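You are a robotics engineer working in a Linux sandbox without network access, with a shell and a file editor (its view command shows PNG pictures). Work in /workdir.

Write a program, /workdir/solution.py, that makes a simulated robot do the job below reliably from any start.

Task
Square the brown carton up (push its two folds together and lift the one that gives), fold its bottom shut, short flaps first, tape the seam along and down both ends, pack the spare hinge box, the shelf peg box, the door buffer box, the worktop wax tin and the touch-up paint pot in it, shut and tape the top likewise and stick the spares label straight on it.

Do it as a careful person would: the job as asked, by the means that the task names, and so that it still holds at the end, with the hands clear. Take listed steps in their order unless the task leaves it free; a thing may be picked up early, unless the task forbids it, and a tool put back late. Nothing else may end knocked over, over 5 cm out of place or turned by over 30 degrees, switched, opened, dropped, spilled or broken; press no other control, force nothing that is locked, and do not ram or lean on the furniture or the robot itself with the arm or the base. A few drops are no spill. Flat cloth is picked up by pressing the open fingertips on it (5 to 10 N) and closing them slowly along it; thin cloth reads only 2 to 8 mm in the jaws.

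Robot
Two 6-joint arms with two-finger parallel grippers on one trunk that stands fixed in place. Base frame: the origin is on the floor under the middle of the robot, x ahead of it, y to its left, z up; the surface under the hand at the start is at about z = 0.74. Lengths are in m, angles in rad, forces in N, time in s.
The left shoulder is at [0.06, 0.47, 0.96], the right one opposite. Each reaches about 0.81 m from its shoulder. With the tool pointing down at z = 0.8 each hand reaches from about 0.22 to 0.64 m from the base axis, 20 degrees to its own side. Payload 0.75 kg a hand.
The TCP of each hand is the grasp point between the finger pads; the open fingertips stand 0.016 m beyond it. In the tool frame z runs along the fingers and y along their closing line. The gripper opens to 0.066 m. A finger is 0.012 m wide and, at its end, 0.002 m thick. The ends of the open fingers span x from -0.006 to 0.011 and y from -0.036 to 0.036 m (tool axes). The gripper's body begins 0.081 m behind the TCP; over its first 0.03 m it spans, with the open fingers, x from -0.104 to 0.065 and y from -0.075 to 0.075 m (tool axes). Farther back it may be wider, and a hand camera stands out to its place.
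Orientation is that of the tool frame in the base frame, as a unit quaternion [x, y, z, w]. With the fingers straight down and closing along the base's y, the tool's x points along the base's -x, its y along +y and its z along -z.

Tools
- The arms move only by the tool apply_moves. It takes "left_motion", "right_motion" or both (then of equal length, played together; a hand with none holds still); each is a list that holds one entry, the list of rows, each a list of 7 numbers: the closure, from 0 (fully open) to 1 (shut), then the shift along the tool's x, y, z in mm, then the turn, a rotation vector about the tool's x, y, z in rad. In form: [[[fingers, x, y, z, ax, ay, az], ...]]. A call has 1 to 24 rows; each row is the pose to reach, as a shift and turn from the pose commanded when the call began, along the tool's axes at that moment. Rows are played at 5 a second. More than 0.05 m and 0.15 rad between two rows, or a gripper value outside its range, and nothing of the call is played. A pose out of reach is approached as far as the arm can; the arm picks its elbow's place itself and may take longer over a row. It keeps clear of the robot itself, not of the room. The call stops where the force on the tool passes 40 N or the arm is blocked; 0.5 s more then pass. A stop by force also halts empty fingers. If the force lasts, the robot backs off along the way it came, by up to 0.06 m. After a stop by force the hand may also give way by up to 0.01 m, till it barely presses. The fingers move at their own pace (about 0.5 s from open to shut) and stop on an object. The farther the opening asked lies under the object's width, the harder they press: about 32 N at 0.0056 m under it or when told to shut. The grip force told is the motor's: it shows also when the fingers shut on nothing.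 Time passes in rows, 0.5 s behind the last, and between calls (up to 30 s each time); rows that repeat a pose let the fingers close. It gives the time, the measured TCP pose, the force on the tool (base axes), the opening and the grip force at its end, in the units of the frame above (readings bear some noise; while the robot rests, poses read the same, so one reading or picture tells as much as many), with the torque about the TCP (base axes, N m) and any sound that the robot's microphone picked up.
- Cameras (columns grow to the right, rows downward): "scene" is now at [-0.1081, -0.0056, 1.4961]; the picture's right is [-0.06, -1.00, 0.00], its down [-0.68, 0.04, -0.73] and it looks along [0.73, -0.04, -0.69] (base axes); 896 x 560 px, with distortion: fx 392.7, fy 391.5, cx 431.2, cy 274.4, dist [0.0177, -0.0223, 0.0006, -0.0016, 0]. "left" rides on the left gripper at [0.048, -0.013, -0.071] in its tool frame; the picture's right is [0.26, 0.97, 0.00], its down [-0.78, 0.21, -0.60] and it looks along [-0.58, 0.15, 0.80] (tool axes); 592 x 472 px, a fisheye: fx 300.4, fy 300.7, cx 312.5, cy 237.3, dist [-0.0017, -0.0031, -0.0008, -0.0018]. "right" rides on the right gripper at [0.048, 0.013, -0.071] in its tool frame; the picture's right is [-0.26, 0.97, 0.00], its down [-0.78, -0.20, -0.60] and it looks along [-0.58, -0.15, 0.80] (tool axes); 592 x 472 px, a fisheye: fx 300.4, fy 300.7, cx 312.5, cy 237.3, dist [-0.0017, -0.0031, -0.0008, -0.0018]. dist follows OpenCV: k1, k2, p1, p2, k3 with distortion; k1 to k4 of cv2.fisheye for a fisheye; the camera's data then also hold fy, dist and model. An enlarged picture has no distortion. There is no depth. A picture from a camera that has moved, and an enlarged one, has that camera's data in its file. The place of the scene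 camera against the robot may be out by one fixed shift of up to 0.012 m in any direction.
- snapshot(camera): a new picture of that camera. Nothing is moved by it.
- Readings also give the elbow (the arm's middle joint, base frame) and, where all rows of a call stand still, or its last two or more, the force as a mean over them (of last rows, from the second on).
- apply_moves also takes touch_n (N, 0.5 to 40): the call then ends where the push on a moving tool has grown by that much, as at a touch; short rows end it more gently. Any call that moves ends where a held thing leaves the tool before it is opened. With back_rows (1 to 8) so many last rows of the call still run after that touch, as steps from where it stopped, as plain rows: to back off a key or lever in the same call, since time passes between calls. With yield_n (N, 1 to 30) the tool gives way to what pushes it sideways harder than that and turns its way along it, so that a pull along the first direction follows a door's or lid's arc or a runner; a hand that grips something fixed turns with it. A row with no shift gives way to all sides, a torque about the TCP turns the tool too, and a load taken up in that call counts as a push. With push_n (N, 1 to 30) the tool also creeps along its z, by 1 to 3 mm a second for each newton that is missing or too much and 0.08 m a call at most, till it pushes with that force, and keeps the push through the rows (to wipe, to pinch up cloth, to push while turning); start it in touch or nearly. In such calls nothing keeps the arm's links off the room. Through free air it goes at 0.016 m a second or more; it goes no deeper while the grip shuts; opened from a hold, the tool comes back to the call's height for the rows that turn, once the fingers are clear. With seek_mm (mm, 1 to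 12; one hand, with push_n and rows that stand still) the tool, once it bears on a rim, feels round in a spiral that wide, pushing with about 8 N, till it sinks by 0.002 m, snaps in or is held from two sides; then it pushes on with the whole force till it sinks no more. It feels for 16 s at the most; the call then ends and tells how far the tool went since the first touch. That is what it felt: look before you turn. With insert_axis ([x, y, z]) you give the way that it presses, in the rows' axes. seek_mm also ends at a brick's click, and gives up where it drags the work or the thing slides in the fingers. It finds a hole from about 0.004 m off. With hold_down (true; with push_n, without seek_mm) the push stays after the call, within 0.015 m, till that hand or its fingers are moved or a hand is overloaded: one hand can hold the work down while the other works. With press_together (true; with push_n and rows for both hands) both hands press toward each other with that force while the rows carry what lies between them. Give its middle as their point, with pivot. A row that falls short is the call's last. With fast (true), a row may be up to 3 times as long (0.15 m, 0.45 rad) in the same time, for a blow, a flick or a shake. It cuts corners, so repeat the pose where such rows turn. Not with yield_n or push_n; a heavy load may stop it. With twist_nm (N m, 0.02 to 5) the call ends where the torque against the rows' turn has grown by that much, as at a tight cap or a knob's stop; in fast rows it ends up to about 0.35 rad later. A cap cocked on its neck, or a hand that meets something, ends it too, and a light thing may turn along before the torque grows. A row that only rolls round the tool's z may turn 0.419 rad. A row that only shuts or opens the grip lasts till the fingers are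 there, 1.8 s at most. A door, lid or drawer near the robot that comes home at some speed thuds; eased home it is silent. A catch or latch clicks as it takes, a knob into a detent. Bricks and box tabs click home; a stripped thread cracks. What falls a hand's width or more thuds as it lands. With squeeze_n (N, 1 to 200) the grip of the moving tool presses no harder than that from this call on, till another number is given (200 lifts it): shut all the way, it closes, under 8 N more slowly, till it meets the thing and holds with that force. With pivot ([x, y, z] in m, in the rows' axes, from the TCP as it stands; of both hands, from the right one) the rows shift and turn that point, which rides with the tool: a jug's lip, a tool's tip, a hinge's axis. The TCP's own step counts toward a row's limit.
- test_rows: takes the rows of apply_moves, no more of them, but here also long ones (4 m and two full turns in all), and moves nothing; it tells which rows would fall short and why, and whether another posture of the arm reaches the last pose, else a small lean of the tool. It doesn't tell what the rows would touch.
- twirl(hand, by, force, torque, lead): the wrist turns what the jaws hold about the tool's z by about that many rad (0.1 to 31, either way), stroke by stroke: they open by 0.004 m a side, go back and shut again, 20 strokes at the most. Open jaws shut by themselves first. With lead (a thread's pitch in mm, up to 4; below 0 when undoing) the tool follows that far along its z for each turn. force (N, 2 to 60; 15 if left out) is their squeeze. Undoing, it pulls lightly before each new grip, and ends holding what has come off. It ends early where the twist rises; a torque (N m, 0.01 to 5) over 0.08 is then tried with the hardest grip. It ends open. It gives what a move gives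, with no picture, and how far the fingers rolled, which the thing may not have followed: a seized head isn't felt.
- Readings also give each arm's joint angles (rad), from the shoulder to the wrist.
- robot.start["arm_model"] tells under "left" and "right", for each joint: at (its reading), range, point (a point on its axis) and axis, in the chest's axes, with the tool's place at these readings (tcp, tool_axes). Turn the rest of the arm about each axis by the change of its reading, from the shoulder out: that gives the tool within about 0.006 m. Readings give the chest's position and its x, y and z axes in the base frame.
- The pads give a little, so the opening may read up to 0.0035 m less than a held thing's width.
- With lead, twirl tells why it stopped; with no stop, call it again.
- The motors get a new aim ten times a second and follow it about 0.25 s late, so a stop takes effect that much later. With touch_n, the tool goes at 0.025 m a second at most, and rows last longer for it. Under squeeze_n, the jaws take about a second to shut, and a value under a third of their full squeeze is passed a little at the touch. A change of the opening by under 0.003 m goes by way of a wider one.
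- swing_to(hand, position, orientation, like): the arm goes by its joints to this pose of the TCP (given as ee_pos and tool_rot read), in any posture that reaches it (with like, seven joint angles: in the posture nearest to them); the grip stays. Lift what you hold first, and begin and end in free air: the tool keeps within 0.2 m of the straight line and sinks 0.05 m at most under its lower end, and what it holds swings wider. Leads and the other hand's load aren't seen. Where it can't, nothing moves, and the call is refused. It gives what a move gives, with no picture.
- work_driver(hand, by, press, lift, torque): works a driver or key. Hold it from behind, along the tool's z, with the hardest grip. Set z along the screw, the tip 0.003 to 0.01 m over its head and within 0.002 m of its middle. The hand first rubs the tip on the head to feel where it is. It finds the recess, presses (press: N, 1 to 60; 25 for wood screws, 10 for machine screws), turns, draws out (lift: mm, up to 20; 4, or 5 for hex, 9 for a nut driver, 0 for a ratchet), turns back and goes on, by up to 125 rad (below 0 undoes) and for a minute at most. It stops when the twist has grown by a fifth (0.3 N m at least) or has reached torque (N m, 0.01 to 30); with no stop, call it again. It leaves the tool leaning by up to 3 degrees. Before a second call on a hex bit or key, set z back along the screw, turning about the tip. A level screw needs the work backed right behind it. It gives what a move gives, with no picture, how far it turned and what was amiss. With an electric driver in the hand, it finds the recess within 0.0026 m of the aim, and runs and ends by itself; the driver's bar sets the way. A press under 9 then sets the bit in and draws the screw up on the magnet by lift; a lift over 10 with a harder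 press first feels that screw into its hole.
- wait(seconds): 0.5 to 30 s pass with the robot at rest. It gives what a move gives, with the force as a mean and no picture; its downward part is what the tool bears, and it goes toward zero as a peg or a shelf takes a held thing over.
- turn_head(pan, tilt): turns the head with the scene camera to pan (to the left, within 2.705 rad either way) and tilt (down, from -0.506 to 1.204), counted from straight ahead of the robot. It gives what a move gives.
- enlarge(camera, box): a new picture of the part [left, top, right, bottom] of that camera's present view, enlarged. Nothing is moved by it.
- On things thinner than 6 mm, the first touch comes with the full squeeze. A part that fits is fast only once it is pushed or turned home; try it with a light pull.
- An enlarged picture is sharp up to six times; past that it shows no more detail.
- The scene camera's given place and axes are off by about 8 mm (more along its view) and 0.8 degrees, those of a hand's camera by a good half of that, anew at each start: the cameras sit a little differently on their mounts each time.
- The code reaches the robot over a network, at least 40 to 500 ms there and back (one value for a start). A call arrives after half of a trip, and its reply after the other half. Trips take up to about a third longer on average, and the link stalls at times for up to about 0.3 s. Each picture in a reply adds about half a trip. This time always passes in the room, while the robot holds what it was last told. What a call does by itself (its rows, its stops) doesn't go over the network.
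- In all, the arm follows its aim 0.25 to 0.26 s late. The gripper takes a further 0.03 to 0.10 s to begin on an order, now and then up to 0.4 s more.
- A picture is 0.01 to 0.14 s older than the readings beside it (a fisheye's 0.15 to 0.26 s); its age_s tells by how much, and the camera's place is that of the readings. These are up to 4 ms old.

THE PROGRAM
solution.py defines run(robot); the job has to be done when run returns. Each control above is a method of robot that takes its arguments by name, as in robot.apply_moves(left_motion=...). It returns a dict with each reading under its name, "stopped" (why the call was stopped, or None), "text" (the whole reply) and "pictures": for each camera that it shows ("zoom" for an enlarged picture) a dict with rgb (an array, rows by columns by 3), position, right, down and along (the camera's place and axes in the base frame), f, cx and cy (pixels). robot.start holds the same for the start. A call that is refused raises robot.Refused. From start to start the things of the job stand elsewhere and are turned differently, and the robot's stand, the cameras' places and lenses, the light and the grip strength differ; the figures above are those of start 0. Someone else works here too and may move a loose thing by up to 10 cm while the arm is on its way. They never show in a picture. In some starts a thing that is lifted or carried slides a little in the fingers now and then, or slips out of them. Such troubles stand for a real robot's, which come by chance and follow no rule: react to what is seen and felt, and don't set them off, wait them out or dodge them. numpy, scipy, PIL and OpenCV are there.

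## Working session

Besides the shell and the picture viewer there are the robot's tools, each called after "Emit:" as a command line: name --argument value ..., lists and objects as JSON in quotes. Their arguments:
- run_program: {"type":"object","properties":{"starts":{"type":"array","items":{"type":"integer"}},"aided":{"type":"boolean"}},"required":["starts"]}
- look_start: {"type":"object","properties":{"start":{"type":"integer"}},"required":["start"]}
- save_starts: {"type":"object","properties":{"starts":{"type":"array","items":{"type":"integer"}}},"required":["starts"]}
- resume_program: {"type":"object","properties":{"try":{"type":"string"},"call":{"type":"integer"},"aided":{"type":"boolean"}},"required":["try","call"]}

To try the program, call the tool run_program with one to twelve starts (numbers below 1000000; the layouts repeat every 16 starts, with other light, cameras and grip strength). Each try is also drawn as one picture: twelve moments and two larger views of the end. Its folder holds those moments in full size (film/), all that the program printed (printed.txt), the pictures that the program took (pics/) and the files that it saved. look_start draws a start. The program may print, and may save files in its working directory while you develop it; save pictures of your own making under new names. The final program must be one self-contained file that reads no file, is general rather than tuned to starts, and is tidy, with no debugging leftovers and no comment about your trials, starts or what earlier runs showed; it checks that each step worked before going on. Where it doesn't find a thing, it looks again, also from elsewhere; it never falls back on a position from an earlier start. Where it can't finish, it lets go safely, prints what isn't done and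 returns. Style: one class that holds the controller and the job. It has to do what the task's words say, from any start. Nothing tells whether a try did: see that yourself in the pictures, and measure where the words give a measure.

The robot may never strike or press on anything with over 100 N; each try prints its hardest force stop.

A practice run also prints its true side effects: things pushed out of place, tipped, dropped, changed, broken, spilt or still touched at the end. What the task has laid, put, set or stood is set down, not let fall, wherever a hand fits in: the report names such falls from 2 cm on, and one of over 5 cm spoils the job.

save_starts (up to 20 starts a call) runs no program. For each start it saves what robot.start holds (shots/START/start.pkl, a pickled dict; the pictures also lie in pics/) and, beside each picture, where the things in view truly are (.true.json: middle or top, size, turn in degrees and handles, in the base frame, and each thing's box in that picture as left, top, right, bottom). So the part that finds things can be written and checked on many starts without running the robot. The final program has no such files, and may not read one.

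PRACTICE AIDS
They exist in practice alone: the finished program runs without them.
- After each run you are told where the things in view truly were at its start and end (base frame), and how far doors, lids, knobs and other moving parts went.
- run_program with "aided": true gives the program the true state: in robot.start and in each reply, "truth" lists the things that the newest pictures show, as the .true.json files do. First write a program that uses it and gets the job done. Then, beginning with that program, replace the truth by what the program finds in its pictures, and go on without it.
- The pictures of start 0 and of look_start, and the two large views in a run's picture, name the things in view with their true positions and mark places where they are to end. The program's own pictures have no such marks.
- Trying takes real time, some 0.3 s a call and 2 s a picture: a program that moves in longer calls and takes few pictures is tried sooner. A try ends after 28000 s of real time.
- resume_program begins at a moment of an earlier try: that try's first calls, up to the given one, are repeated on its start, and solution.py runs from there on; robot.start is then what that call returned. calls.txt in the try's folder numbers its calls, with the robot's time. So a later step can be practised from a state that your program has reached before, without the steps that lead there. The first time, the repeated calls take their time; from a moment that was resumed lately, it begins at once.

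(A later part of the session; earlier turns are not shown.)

View /workdir/tmp/m.png

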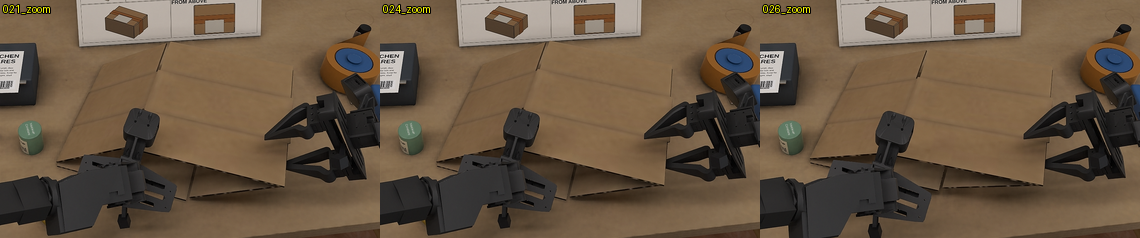

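```bash
cd /workdir; ls; ls src dev; wc -l src/* dev/*.py; cat src/00_head.py src/10_geom.py
```

```text
dev
pics
runs
shots
solution.py
src
start0
tmp
dev:
__pycache__
base.py
box.py
build.py
cal0.py
col.py
ctl.py
dev.py
dry.py
gun.py
job.py
kin.py
lag.py
lag2.py
layouts.py
mont.py
p
rect.py
scan1.py
scan2.py
scan3.py
scan4.py
steps.py
tips.py
tips2.py
vis.py

src:
00_head.py
10_geom.py
20_vision.py
30_motion.py
    48 src/00_head.py
   186 src/10_geom.py
   144 src/20_vision.py
   200 src/30_motion.py
   168 dev/base.py
     8 dev/box.py
     4 dev/build.py
    38 dev/cal0.py
    16 dev/col.py
   136 dev/ctl.py
    69 dev/dev.py
    41 dev/dry.py
    19 dev/gun.py
   577 dev/job.py
    47 dev/kin.py
    23 dev/lag.py
    35 dev/lag2.py
    26 dev/layouts.py
    21 dev/mont.py
    13 dev/rect.py
    11 dev/scan1.py
    17 dev/scan2.py
    21 dev/scan3.py
     7 dev/scan4.py
   133 dev/steps.py
    26 dev/tips.py
    19 dev/tips2.py
    23 dev/vis.py
  2076 total
"""Squares, shuts, tapes, packs and labels a folding carton with two arms."""
import re
from itertools import product
from types import SimpleNamespace

import cv2
import numpy as np
from scipy import ndimage
from scipy.optimize import least_squares
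from scipy.spatial.transform import Rotation

X, Y, Z = np.eye(3)
HANDS = ("left", "right")
rad = np.radians

# The arms: shoulders, links, joint ranges, and how far each joint trails its aim.
SHOULDER = {"left": np.array([0.06, 0.47, 0.96]), "right": np.array([0.06, -0.47, 0.96])}
UPPER, CRANK, FORE, HAND = np.hypot(0.3, 0.06), np.arctan2(0.06, 0.3), 0.3, 0.2
Q_MIN = np.array([-3.054, -1.815, 0.035, -3.054, -1.832, -3.054])
Q_MAX = np.array([3.054, 1.221, 3.106, 3.054, 2.199, 3.054])
FRICTION = np.array([0.005, 0.0098, 0.0088, 0.0036, 0.0032, 0.006])
GIVE = np.array([0.003, 0.003, 0.0065, 0.011, 0.012, 0.04])
FLANGE = np.array([[0.0, 0, 1], [0, 1, 0], [-1, 0, 0]])
TIP, JAW, TABLE = 0.016, 0.066, 0.74
FLAP = 0.085


# Colours, by log(red / green), log(blue / green) and log(green), each less that of the table.
COLOURS = {
    "blue": lambda u, v, w: (u < -0.45) & (v > 0.55),
    "yellow": lambda u, v, w: (u < 0.13) & (v < -0.45),
    "red": lambda u, v, w: (u > 0.55) & (v > -0.12),
    "orange": lambda u, v, w: (u > 0.3) & (v < -0.4 * u) & (v > -1.75 * u),
    "green": lambda u, v, w: (u < -0.2) & (v < -0.65 * u) & (v < 0.25),
    "tape": lambda u, v, w: (v < -0.28) & (u > -0.2 * v) & (v < -1.6 * u),
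    "white": lambda u, v, w: (w > 0.1) & (v > 0.15) & (u > -0.33) & (u < 0),
    "dark": lambda u, v, w: (w < -0.5) & (v > 0.13) & (u < -0.03) & (u > -0.42),
}
COMPASS = np.array([np.cos(rad(np.arange(0, 360, 7.5))), np.sin(rad(np.arange(0, 360, 7.5)))])

# The goods: colour, size and whether they are round.
GOODS = {
    "spare hinge box": ("blue", np.array([0.078, 0.050, 0.034]), False),
    "shelf peg box": ("yellow", np.array([0.058, 0.040, 0.026]), False),
    "door buffer box": ("red", np.array([0.070, 0.036, 0.030]), False),
    "worktop wax tin": ("orange", np.array([0.052, 0.052, 0.027]), True),
    "touch-up paint pot": ("green", np.array([0.042, 0.042, 0.050]), True),
}

class Trouble(Exception):
    """A step did not work."""


class Slip(Trouble):
    """What a hand held has left it."""


# ---- poses (4 x 4 matrices) ----

def unit(v):
    return np.asarray(v, float) / np.linalg.norm(v)


def heading(yaw):
    return np.array([np.cos(yaw), np.sin(yaw), 0.0])


def wrap(angle, period=2 * np.pi):
    return (angle + period / 2) % period - period / 2


def pose(place, axes=np.eye(3)):
    T = np.eye(4)
    T[:3, :3], T[:3, 3] = axes, place
    return T


def flat(place, yaw):
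    return pose(place, Rotation.from_rotvec(yaw * Z).as_matrix())


def yaw_of(T):
    return np.arctan2(T[1, 0], T[0, 0])


def tool(place, fingers, closing):
    """The tool with its TCP at place, from the way the fingers point and close."""
    z = unit(fingers)
    y = unit(closing - z * (closing @ z))
    return pose(place, np.column_stack([np.cross(y, z), y, z]))


def tip(place, fingers, closing, side=0.0):
    """Likewise with the fingertips at place, or the one that stands side off the middle."""
    return along(tool(place, fingers, closing), [0, side, -TIP])


def shift(T, by):
    return pose(T[:3, 3] + by, T[:3, :3])


def along(T, by):
    return shift(T, T[:3, :3] @ np.asarray(by, float))


def turned(T, axis, angle, about):
    R = Rotation.from_rotvec(axis * angle).as_matrix()
    return pose(about + R @ (T[:3, 3] - about), R @ T[:3, :3])


def put(T, points):
    return np.asarray(points, float) @ T[:3, :3].T + T[:3, 3]


def inverse(T):
    return np.linalg.inv(T)


def turn_between(A, B):
    return Rotation.from_matrix(B[:3, :3] @ A[:3, :3].T).as_rotvec()


def between(A, B, t):
    R = Rotation.from_rotvec(turn_between(A, B) * t).as_matrix()
    return pose(A[:3, 3] * (1 - t) + B[:3, 3] * t, R @ A[:3, :3])


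def steps(A, B, step, turn):
    far = np.linalg.norm(A[:3, 3] - B[:3, 3]) / step
    return max(1, int(np.ceil(max(far, np.linalg.norm(turn_between(A, B)) / turn) - 1e-6)))


def box_distance(T, half, points):
    out = np.abs((points - T[:3, 3]) @ T[:3, :3]) - half
    return np.linalg.norm(np.maximum(out, 0), axis=-1) + np.minimum(out.max(axis=-1), 0)


# ---- arm kinematics ----

def links(hand, q):
    """Elbow, wrist, forearm axes and tool axes for one or many sets of joint angles."""
    q = np.asarray(q)
    upper = Rotation.from_euler("ZY", q[..., :2]).as_matrix()
    fore = Rotation.from_euler("ZY", np.stack([q[..., 0], q[..., 1] + q[..., 2] - np.pi / 2], -1)).as_matrix()
    elbow = SHOULDER[hand] + upper @ [0.06, 0, 0.3]
    axes = fore @ Rotation.from_euler("XYX", q[..., 3:]).as_matrix() @ FLANGE
    return elbow, elbow + FORE * fore[..., 0], fore, axes


def forward(hand, q):
    _, wrist, _, axes = links(hand, q)
    return pose(wrist + HAND * axes[:, 2], axes)


def postures(hand, T):
    """The two sets of joint angles that give a tool pose; none if it is too far."""
    w = T[:3, 3] - HAND * T[:3, 2] - SHOULDER[hand]
    d = np.linalg.norm(w)
    if not 0.05 < d < UPPER + FORE - 1e-4:
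        return []
    q0 = np.arctan2(w[1], w[0])
    q1 = np.arccos(w[2] / d) - np.arccos((UPPER ** 2 + d * d - FORE ** 2) / (2 * UPPER * d)) - CRANK
    q2 = np.pi - np.arccos((UPPER ** 2 + FORE ** 2 - d * d) / (2 * UPPER * FORE)) + CRANK
    c0, s0, c, s = np.cos(q0), np.sin(q0), np.sin(q1 + q2), -np.cos(q1 + q2)
    M = np.array([[c0 * c, s0 * c, -s], [-s0, c0, 0], [c0 * s, s0 * s, c]]) @ T[:3, :3] @ FLANGE.T
    bend = np.arccos(np.clip(M[0, 0], -1, 1))
    return [np.array([q0, q1, q2, np.arctan2(k * M[1, 0], -k * M[2, 0]), k * bend,
                      np.arctan2(k * M[0, 1], k * M[0, 2])]) for k in (1, -1)]


def nearest_posture(hand, T, q):
    return min(postures(hand, T), key=lambda p: np.abs(p - q).sum(), default=None)


def leeway(q):
    """How far a posture is from the joints' ends and from the stretched arm, in rad."""
    return min((q - Q_MIN).min(), (Q_MAX - q).min(), q[2] - CRANK - 0.2)


def follow(hand, path, q):
    """The postures along a path of poses, from q on, and their least leeway."""
    track, least = [q], leeway(q)
    for A, B in zip(path, path[1:]):
        n = steps(A, B, 0.04, 0.15)
        for i in range(1, n + 1):
            q = nearest_posture(hand, between(A, B, i / n) if i < n else B, track[-1])
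            if q is None:
                return -9.0, np.array(track)
            least = min(least, leeway(q), 0.9 - np.abs(q - track[-1]).max())
            track.append(q)
    return least, np.array(track)


def best_track(hand, path):
    tracks = [follow(hand, path, q) for q in postures(hand, path[0])]
    return max(tracks, key=lambda t: t[0], default=(-9.0, None))


def levers(hand, q, point):
    """Rows that turn a force at point into the torque on each joint."""
    elbow, wrist, fore, axes = links(hand, q)
    pitch = fore[:, 1] * np.cos(q[3]) + fore[:, 2] * np.sin(q[3])
    pivots = np.array([SHOULDER[hand], SHOULDER[hand], elbow, wrist, wrist, wrist])
    return np.cross([Z, fore[:, 1], fore[:, 1], fore[:, 0], pitch, axes[:, 2]], point - pivots)


def sag(hand, q):
    """How far the arm's own weight bends each joint."""
    elbow, wrist, _, axes = links(hand, q)
    out = heading(q[0])
    e, w = (elbow - SHOULDER[hand]) @ out, (wrist - SHOULDER[hand]) @ out
    p = w + HAND * axes[:, 2] @ out
    lift = levers(hand, q, wrist + HAND * axes[:, 2])[:, 2]
    return np.array([0, 0.0195 * w + 0.022 * e + 0.0136 * p, 0.021 * (w - e) + 0.008 * (p - e),
                     -0.044 * lift[3], -0.025 * lift[4], 0])


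def hand_balls(closure):
    """The gripper as balls (x, y, z, radius) in the tool frame."""
    g = JAW / 2 * (1 - closure)
    pairs = [(0.002, g + 0.002, 0.009, 0.007), (0.002, g + 0.007, -0.012, 0.012), (0, g + 0.012, -0.035, 0.018),
             (0, g + 0.014, -0.062, 0.024), (0, 0.047, -0.108, 0.031)]
    middle = [(0, 0, -0.11, 0.036), (0.05, 0, -0.08, 0.017), (-0.05, 0, -0.125, 0.022), (-0.083, 0, -0.108, 0.03),
              (0, 0, -0.155, 0.036), (0, 0, -HAND, 0.042)]
    return np.array([(x, k * y, z, r) for x, y, z, r in pairs for k in (1, -1)] + middle)


def arm_balls(hand, q, balls):
    """Middles and radii of the arm's balls for many postures, given those that ride with the tool."""
    elbow, wrist, _, axes = links(hand, q)
    riding = wrist[:, None] + (balls[:, :3] + HAND * Z) @ axes.transpose(0, 2, 1)
    fore = elbow[:, None] + np.array([0, 0.2, 0.4, 0.6, 0.8])[:, None] * (wrist - elbow)[:, None]
    return np.concatenate([riding, fore], axis=1), np.r_[balls[:, 3], 0.055, 0.045, 0.04, 0.04, 0.04]
```

```bash
cd /workdir; cat src/20_vision.py src/30_motion.py
```

```text
# ---- pictures ----

def project(view, points):
    local = (points - view.eye[:3, 3]) @ view.eye[:3, :3]
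    return local[..., :2] / local[..., 2:] * view.f + view.centre


def sight(view, pixels, z):
    """Where the rays through pixels meet the level plane at z."""
    plane = (np.asarray(pixels, float) - view.centre) / view.f
    rays = np.concatenate([plane, np.ones_like(plane[..., :1])], axis=-1) @ view.eye[:3, :3].T
    return view.eye[:3, 3] + rays * (z - view.eye[2, 3]) / rays[..., 2:]


def pixels_per_metre(view, point):
    return view.f / ((point - view.eye[:3, 3]) @ view.eye[:3, 2])


def sample(image, pixels):
    """The values of an image at pixels; zero outside it."""
    cols, rows = np.moveaxis(np.round(pixels).astype(int), -1, 0)
    inside = (cols >= 0) & (rows >= 0) & (cols < image.shape[1]) & (rows < image.shape[0])
    values = image[rows * inside, cols * inside]
    return values * (inside if image.ndim == 2 else inside[..., None])


def tones(rgb):
    """Logarithms of red over green, of blue over green and of green."""
    light = np.log(cv2.GaussianBlur(rgb.astype(np.float32), (0, 0), 1.0) + 6)
    return np.dstack([light[..., 0] - light[..., 1], light[..., 2] - light[..., 1], light[..., 1]])


def coloured(view, colour):
    """The pixels of a colour, told by their tone against that of the table."""
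    return COLOURS[colour](*np.moveaxis(view.tones, -1, 0))


def blobs(mask, join, least):
    """The pixels of each patch of a mask with more than least of them, largest first; join bridges print."""
    mask = cv2.morphologyEx(mask.astype(np.uint8), cv2.MORPH_OPEN, np.ones((2, 2), np.uint8), anchor=(1, 1))
    size = int(join) + 1
    _, labels = cv2.connectedComponents(cv2.dilate(mask, np.ones((size, size), np.uint8)))
    counts = np.bincount(labels[mask > 0], minlength=1)
    return [np.argwhere((labels == k) & (mask > 0))[:, ::-1] - 0.5 for k in np.argsort(-counts) if counts[k] > least]


def extent(pixels):
    """How far a set of pixels reaches in each direction of the compass."""
    return (pixels @ COMPASS).max(axis=-2)


def block(size):
    return np.array(list(product((-0.5, 0.5), repeat=3))) * size


def drum(diameter, height, count=36):
    rim = np.array([heading(a) for a in np.linspace(0, 2 * np.pi, count, endpoint=False)]) * diameter / 2
    return np.vstack([rim - height / 2 * Z, rim + height / 2 * Z])


def fit_outline(view, pixels, corners, z, yaws):
    """The place on the level at z where a convex solid has the outline of pixels, and the misfit in metres."""
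    middle = sight(view, pixels.mean(axis=0), z)
    wanted, scale = extent(pixels) + 0.5, pixels_per_metre(view, middle)

    def misses(x):
        return (extent(project(view, put(flat([*x[:2], z], x[2]), corners))) - wanted) / scale

    best = min((least_squares(misses, [*middle[:2], yaw], loss="cauchy", f_scale=0.001, x_scale=[1, 1, 30])
                for yaw in yaws), key=lambda fit: fit.cost)
    return flat([*best.x[:2], z], best.x[2]), np.abs(best.fun).mean()


def edge_field(view, blur):
    """Nearness to an edge, faint or strong, as harmonics of the edge's direction."""
    if not view.fields:
        light = np.log(cv2.GaussianBlur(view.rgb.astype(np.float32), (0, 0), 1.1) + 10)
        slope = cv2.Sobel(light, -1, 1, 0) + 1j * cv2.Sobel(light, -1, 0, 1)
        twice = (slope ** 2).sum(axis=-1).astype(np.complex64)
        power = np.abs(twice) + 1e-9
        twice /= power
        weight = power / (cv2.dilate(power, np.ones((5, 5))) + 12 * np.median(power)) * ~view.hidden
        view.fields[0] = np.dstack([twice.real, twice.imag, (twice ** 2).real, (twice ** 2).imag]) * weight[..., None]
    if blur not in view.fields:
        view.fields[blur] = cv2.GaussianBlur(view.fields[0], (0, 0), blur)
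    return view.fields[blur]


def edge_support(view, lines, blur=1.0):
    """For short lines in the room (..., 2, 3), how well each lies on an edge of the picture: about 0 to 1."""
    ends = project(view, lines)
    across = (ends[..., 1, :] - ends[..., 0, :]) @ [1j, -1]
    twice = (across / (np.abs(across) + 1e-9)) ** 2
    field = sample(edge_field(view, blur), ends.mean(axis=-2))
    return (field[..., 0] * twice.real + field[..., 1] * twice.imag
            + field[..., 2] * (twice ** 2).real + field[..., 3] * (twice ** 2).imag) * 0.6


def fit_edges(view, model, start, spread, tries=1500):
    """The parameters, within spread of start, that lay the lines of model best on the picture's edges.

    model turns rows of parameters into lines; many guesses are bred against ever sharper edges.
    """
    rng, start, spread = np.random.default_rng(1), np.asarray(start, float), np.asarray(spread, float)
    ends = project(view, model(np.vstack([start, start + 0.01 * np.diag(spread)])))
    across = (ends[0, :, 1] - ends[0, :, 0]) @ [[0, 1], [-1, 0]]
    moves = ((ends[1:] - ends[0]).mean(axis=2) * across).sum(axis=-1) / (np.linalg.norm(across, axis=-1) + 1e-9) * 100
    stiffness = moves @ moves.T / moves.shape[1]
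    guesses = np.vstack([np.zeros_like(start), rng.uniform(-1, 1, (tries, len(start)))])
    widest = np.sqrt(np.linalg.eigvalsh(stiffness).max())
    for blur in (b for b in (11, 8, 8, 5.6, 5.6, 4, 4, 2.8, 2.8, 2, 2, 1.4, 1.4, 1, 1, 1, 1) if b < max(widest / 4, 3)):
        scores = np.concatenate([edge_support(view, model(start + spread * part), blur).mean(axis=1)
                                 for part in np.array_split(guesses, len(guesses) // 500 + 1)])
        best = guesses[np.argsort(-scores)[:max(8, len(guesses) // 30)]]
        shape = np.linalg.cholesky(np.linalg.inv(stiffness / blur ** 2 + 9 * np.eye(len(start))))
        strides = rng.normal(size=(len(best), 20, len(start))) * rng.uniform(0.1, 1, (len(best), 20, 1))
        guesses = np.vstack([best, np.clip(best[:, None] + strides @ shape.T, -1, 1).reshape(-1, len(start))])
    return start + spread * best[0], scores.max()


def dashes(edges, length=0.012):
    """Edges cut into short lines."""
    cuts = [np.linspace(a, b, int(np.linalg.norm(np.subtract(b, a)) / length) + 2) for a, b in edges]
    return np.concatenate([np.stack([c[:-1], c[1:]], axis=1) for c in cuts])


def laid(points, places):
    """Points (..., 3), once for each row (x, y, yaw) of places."""
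    level = (points[..., 0] + 1j * points[..., 1]).T
    level = (level[..., None] * np.exp(1j * places[:, 2]) + places[:, 0] + 1j * places[:, 1]).T
    return np.stack([level.real, level.imag, np.broadcast_to(points[..., 2], level.shape)], axis=-1)


def flat_carton():
    """The edges on top of the flattened carton, from the middle of its front wall."""
    edges = []
    for left, right, hinge in ((-0.117, 0.047, 0.047), (0.053, 0.287, 0.0505)):
        for side in (1, -1):
            ring = [(left, side * hinge), (left, side * (hinge + FLAP)), (right, side * (hinge + FLAP)), (right, side * hinge)]
            edges += zip(ring, ring[1:])
    lines = dashes(edges + [[(x, -0.047), (x, 0.047)] for x in (-0.12, 0.29)])
    return np.dstack([lines, TABLE + np.interp(lines[..., 0], [-0.12, 0.05], [0.0077, 0.0137])])

class Packer:
    """The controller and the job."""

    def __init__(self, robot):
        self.robot, self.now = robot, robot.start
        self.rng = np.random.default_rng(0)
        self.aim, self.q, self.lead, self.sent, self.closure, self.load = {}, {}, {}, {}, {}, {}
        self.push, self.nose = {}, {hand: TIP * Z for hand in HANDS}
        self.things = {"trunk": (pose([-0.07, 0, 0.4]), np.array([0.265, 0.75, 0.445]))}
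        for hand in HANDS:
            self.closure[hand] = 0.0
            self.settle(hand)
            self.sent[hand] = forward(hand, self.q[hand] - sag(hand, self.q[hand]))

    # ---- readings ----

    def call(self, name, **arguments):
        reply = getattr(self.robot, name)(**arguments)
        if "left_ee_pos" in reply:
            self.now = reply
        return reply

    def at(self, hand):
        return pose(self.now[hand + "_ee_pos"], Rotation.from_quat(self.now[hand + "_tool_rot"]).as_matrix())

    def joints(self, hand):
        q = np.delete(self.now[hand + "_joint angles"], 2)
        return q * [-1, 1, 1, -1, 1, -1] if hand == "left" else q

    def gap(self, hand):
        return self.now[hand + "_finger_gap"]

    def lag(self, hand):
        return self.at(hand)[:3, 3] - self.aim[hand][:3, 3]

    def settle(self, hand):
        """Take the measured pose for the aim."""
        self.aim[hand] = self.sent[hand] = self.at(hand)
        self.q[hand], self.lead[hand], self.push[hand] = self.joints(hand), np.zeros(6), np.zeros(3)

    def true_up(self, hand):
        """In free air the tool stands at its aim; if it is far off, the record of the command is wrong."""
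        if steps(self.at(hand), self.aim[hand], 0.008, 0.06) > 1:
            aim, offset = self.aim[hand], inverse(self.aim[hand]) @ self.sent[hand]
            self.settle(hand)
            self.sent[hand] = self.sent[hand] @ offset
            self.go(hand, aim, step=0.02, turn=0.08)

    # ---- moves ----

    def command(self, hand, q, force):
        """What to send for a posture, aiming off for friction, weight and the force to be given."""
        self.lead[hand] = np.clip(self.lead[hand] + 4 * (q - self.q[hand]), -FRICTION, FRICTION)
        self.q[hand], self.aim[hand], self.push[hand] = q, forward(hand, q), force
        torque = levers(hand, q, put(self.aim[hand], self.nose[hand])) @ force
        if hand in self.load:
            weight, balls = self.load[hand]
            torque += weight * levers(hand, q, put(self.aim[hand], balls[0, :3]))[:, 2]
        return forward(hand, q + self.lead[hand] - sag(hand, q) + GIVE * torque)

    def play(self, tracks, **options):
        """Send each hand through its postures and forces, one a row."""
        poses = {hand: [self.sent[hand]] for hand in tracks}
        for row in zip(*tracks.values()):
            goals = {hand: self.command(hand, *entry) for hand, entry in zip(tracks, row)}
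            n = max(steps(poses[hand][-1], T, 0.048, 0.145) for hand, T in goals.items())
            for hand, T in goals.items():
                poses[hand] += [between(poses[hand][-1], T, i / n) for i in range(1, n + 1)]
        for first in range(1, len(poses[hand]), 24):
            for hand, sent in poses.items():
                rows = inverse(self.sent[hand]) @ np.array(sent[first:first + 24])
                options[hand + "_motion"] = [np.c_[np.full(len(rows), self.closure[hand]), 1000 * rows[:, :3, 3],
                                                   Rotation.from_matrix(rows[:, :3, :3]).as_rotvec()].tolist()]
                self.sent[hand] = sent[first + len(rows) - 1]
            reply = self.call("apply_moves", **options)
            short = [float(far) for far in re.findall(r"short by ([0-9.]+) m", reply["text"])]
            if reply["stopped"] or max(short, default=0) > 0.008:
                for hand in tracks:
                    self.settle(hand)
                why = reply["stopped"] or "out of reach"
                raise (Slip if "left the tool" in why else Trouble)("a move fell short: " + why)

    def move(self, paths, step=0.03, turn=0.1, rest=0, push=None, **options):
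        """Straight moves through the poses given for each hand, the hands in step.

        push gives, for a hand, the force that it is to bear on the work with: one for all poses or one for each.
        """
        paths = {h: [p] if isinstance(p, np.ndarray) else list(p) for h, p in paths.items()}
        forces = {h: np.broadcast_to((push or {}).get(h, 0.0), (len(p), 3)) for h, p in paths.items()}
        tracks, last = {h: [(self.q[h], self.push[h])] for h in paths}, dict(self.aim)
        for k, leg in enumerate(zip(*paths.values())):
            n = max(max(steps(last[h], T, step, turn), int(np.linalg.norm(forces[h][k] - tracks[h][-1][1]) / 3))
                    for h, T in zip(paths, leg))
            for hand, T in zip(paths, leg):
                before = tracks[hand][-1][1]
                for t in np.arange(1, n + 1) / n:
                    q = nearest_posture(hand, between(last[hand], T, t), tracks[hand][-1][0])
                    if q is None or (q < Q_MIN).any() or (q > Q_MAX).any():
                        raise Trouble(f"the {hand} hand cannot reach {T[:3, 3].round(2)}")
                    tracks[hand].append((q, before + t * (forces[hand][k] - before)))
                last[hand] = T
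        self.play({h: t[1:] + t[-1:] * rest for h, t in tracks.items()}, **options)

    def go(self, hand, path, push=0.0, **options):
        self.move({hand: path}, push={hand: push}, **options)

    def by(self, hand, offset, **options):
        self.go(hand, shift(self.aim[hand], offset), **options)

    def grip(self, closure, *hands, **options):
        self.closure.update({hand: float(closure) for hand in hands})
        self.play({hand: [(self.q[hand], self.push[hand])] * 3 for hand in hands}, **options)

    def balls(self, hand, closure=None):
        balls = hand_balls(self.closure[hand] if closure is None else closure)
        return np.vstack([balls, self.load[hand][1]]) if hand in self.load else balls

    def clearances(self, hand, track, closure=None, without=()):
        """For each posture, how far the arm and its load stay from each thing in the room."""
        points, radii = arm_balls(hand, np.atleast_2d(track), self.balls(hand, closure))
        gaps = [points[..., 2] - TABLE]
        gaps += [box_distance(*box, points) for name, box in self.things.items() if name not in without]
        other = HANDS[hand == "left"]
        if other not in without:
            others, their_radii = arm_balls(other, self.q[other][None], self.balls(other))
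            gaps.append((np.linalg.norm(points[:, :, None] - others[0], axis=-1) - their_radii).min(axis=-1))
        return (np.array(gaps) - radii).min(axis=-1).T

    def route(self, hand, goal):
        """Corners of a free way to a posture, found by growing a tree from each end."""
        start = self.q[hand]
        need = np.minimum(self.clearances(hand, [start, goal]).min(axis=0) - 0.002, 0.03)

        def free(a, b):
            track = np.linspace(a, b, int(np.abs(b - a).max() / 0.03) + 2)
            blocked = (self.clearances(hand, track) < need).any(axis=1)
            return (True, b) if not blocked.any() else (False, track[max(blocked.argmax() - 2, 0)])

        if free(start, goal)[0]:
            return [start, goal]
        low = np.maximum(np.minimum(start, goal) - 0.7, Q_MIN + 0.1)
        high = np.minimum(np.maximum(start, goal) + 0.7, Q_MAX - 0.1)
        low[2] = max(low[2], 0.5)
        trees = [[[start]], [[goal]]]
        for count in range(1500):
            target, tips = self.rng.uniform(low, high), {}
            for side in (count % 2, 1 - count % 2):
                branch = min(trees[side], key=lambda way: np.linalg.norm(way[-1] - target))
                joined, target = free(branch[-1], target)
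                tips[side] = branch + [target]
                trees[side].append(tips[side])
            if joined:
                way = tips[0] + tips[1][::-1]
                way = np.vstack([np.linspace(a, b, 4, endpoint=False) for a, b in zip(way, way[1:])] + [goal])
                corners = [0]
                while corners[-1] < len(way) - 1:
                    i = corners[-1]
                    corners.append(next((j for j in range(len(way) - 1, i, -1) if free(way[i], way[j])[0]), i + 1))
                return way[corners]
        raise Trouble(f"no free way for the {hand} hand")

    def travel(self, hand, path):
        """Go round everything to the first pose of path, in a posture that can follow the rest."""
        path = [path] if isinstance(path, np.ndarray) else path
        tracks = [follow(hand, path, q) for q in postures(hand, path[0])]
        tracks = [t for t in tracks if t[0] > 0]
        if not tracks:
            raise Trouble(f"the {hand} hand cannot reach {path[0][:3, 3].round(2)}")
        goal = max(tracks, key=lambda t: min(t[0], 0.3) - 0.02 * np.abs(t[1][0] - self.q[hand]).sum())[1][0]
        corners, track = self.route(hand, goal), []
        for a, b in zip(corners, corners[1:]):
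            n = int(np.abs(b - a).max() / 0.12) + 1
            while True:
                poses = [forward(hand, q) for q in np.linspace(a, b, n + 1)]
                if all(steps(A, B, 0.036, 0.115) == 1 for A, B in zip(poses, poses[1:])):
                    break
                n += 1 + n // 8
            track += list(np.linspace(a, b, n + 1)[1:])
        self.play({hand: [(q, np.zeros(3)) for q in track]})
        if np.abs(self.joints(hand) - goal).max() > 0.5:
            self.q[hand] = self.joints(hand)
            if follow(hand, path, self.q[hand])[0] < 0:
                raise Trouble(f"the {hand} wrist turned the other way")
        self.true_up(hand)

    def choose(self, hand, paths, closure=None, without=(), near=0.02, table=True):
        """Of many paths, listed from the most wanted on, the index of the best that the arm can follow."""
        best, most = None, -np.inf
        for i, path in enumerate(paths):
            room, track = best_track(hand, path)
            if room > 0.02:
                gap = self.clearances(hand, track, closure, without)[:, 0 if table else 1:].min()
                score = min(room, 0.3) + 30 * min(gap, near) - 0.1 * i / len(paths)
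                if gap > 0 and score > most:
                    best, most = i, score
        if best is None:
            raise Trouble(f"the {hand} hand has no room near {paths[0][-1][:3, 3].round(2)}")
        return best
```

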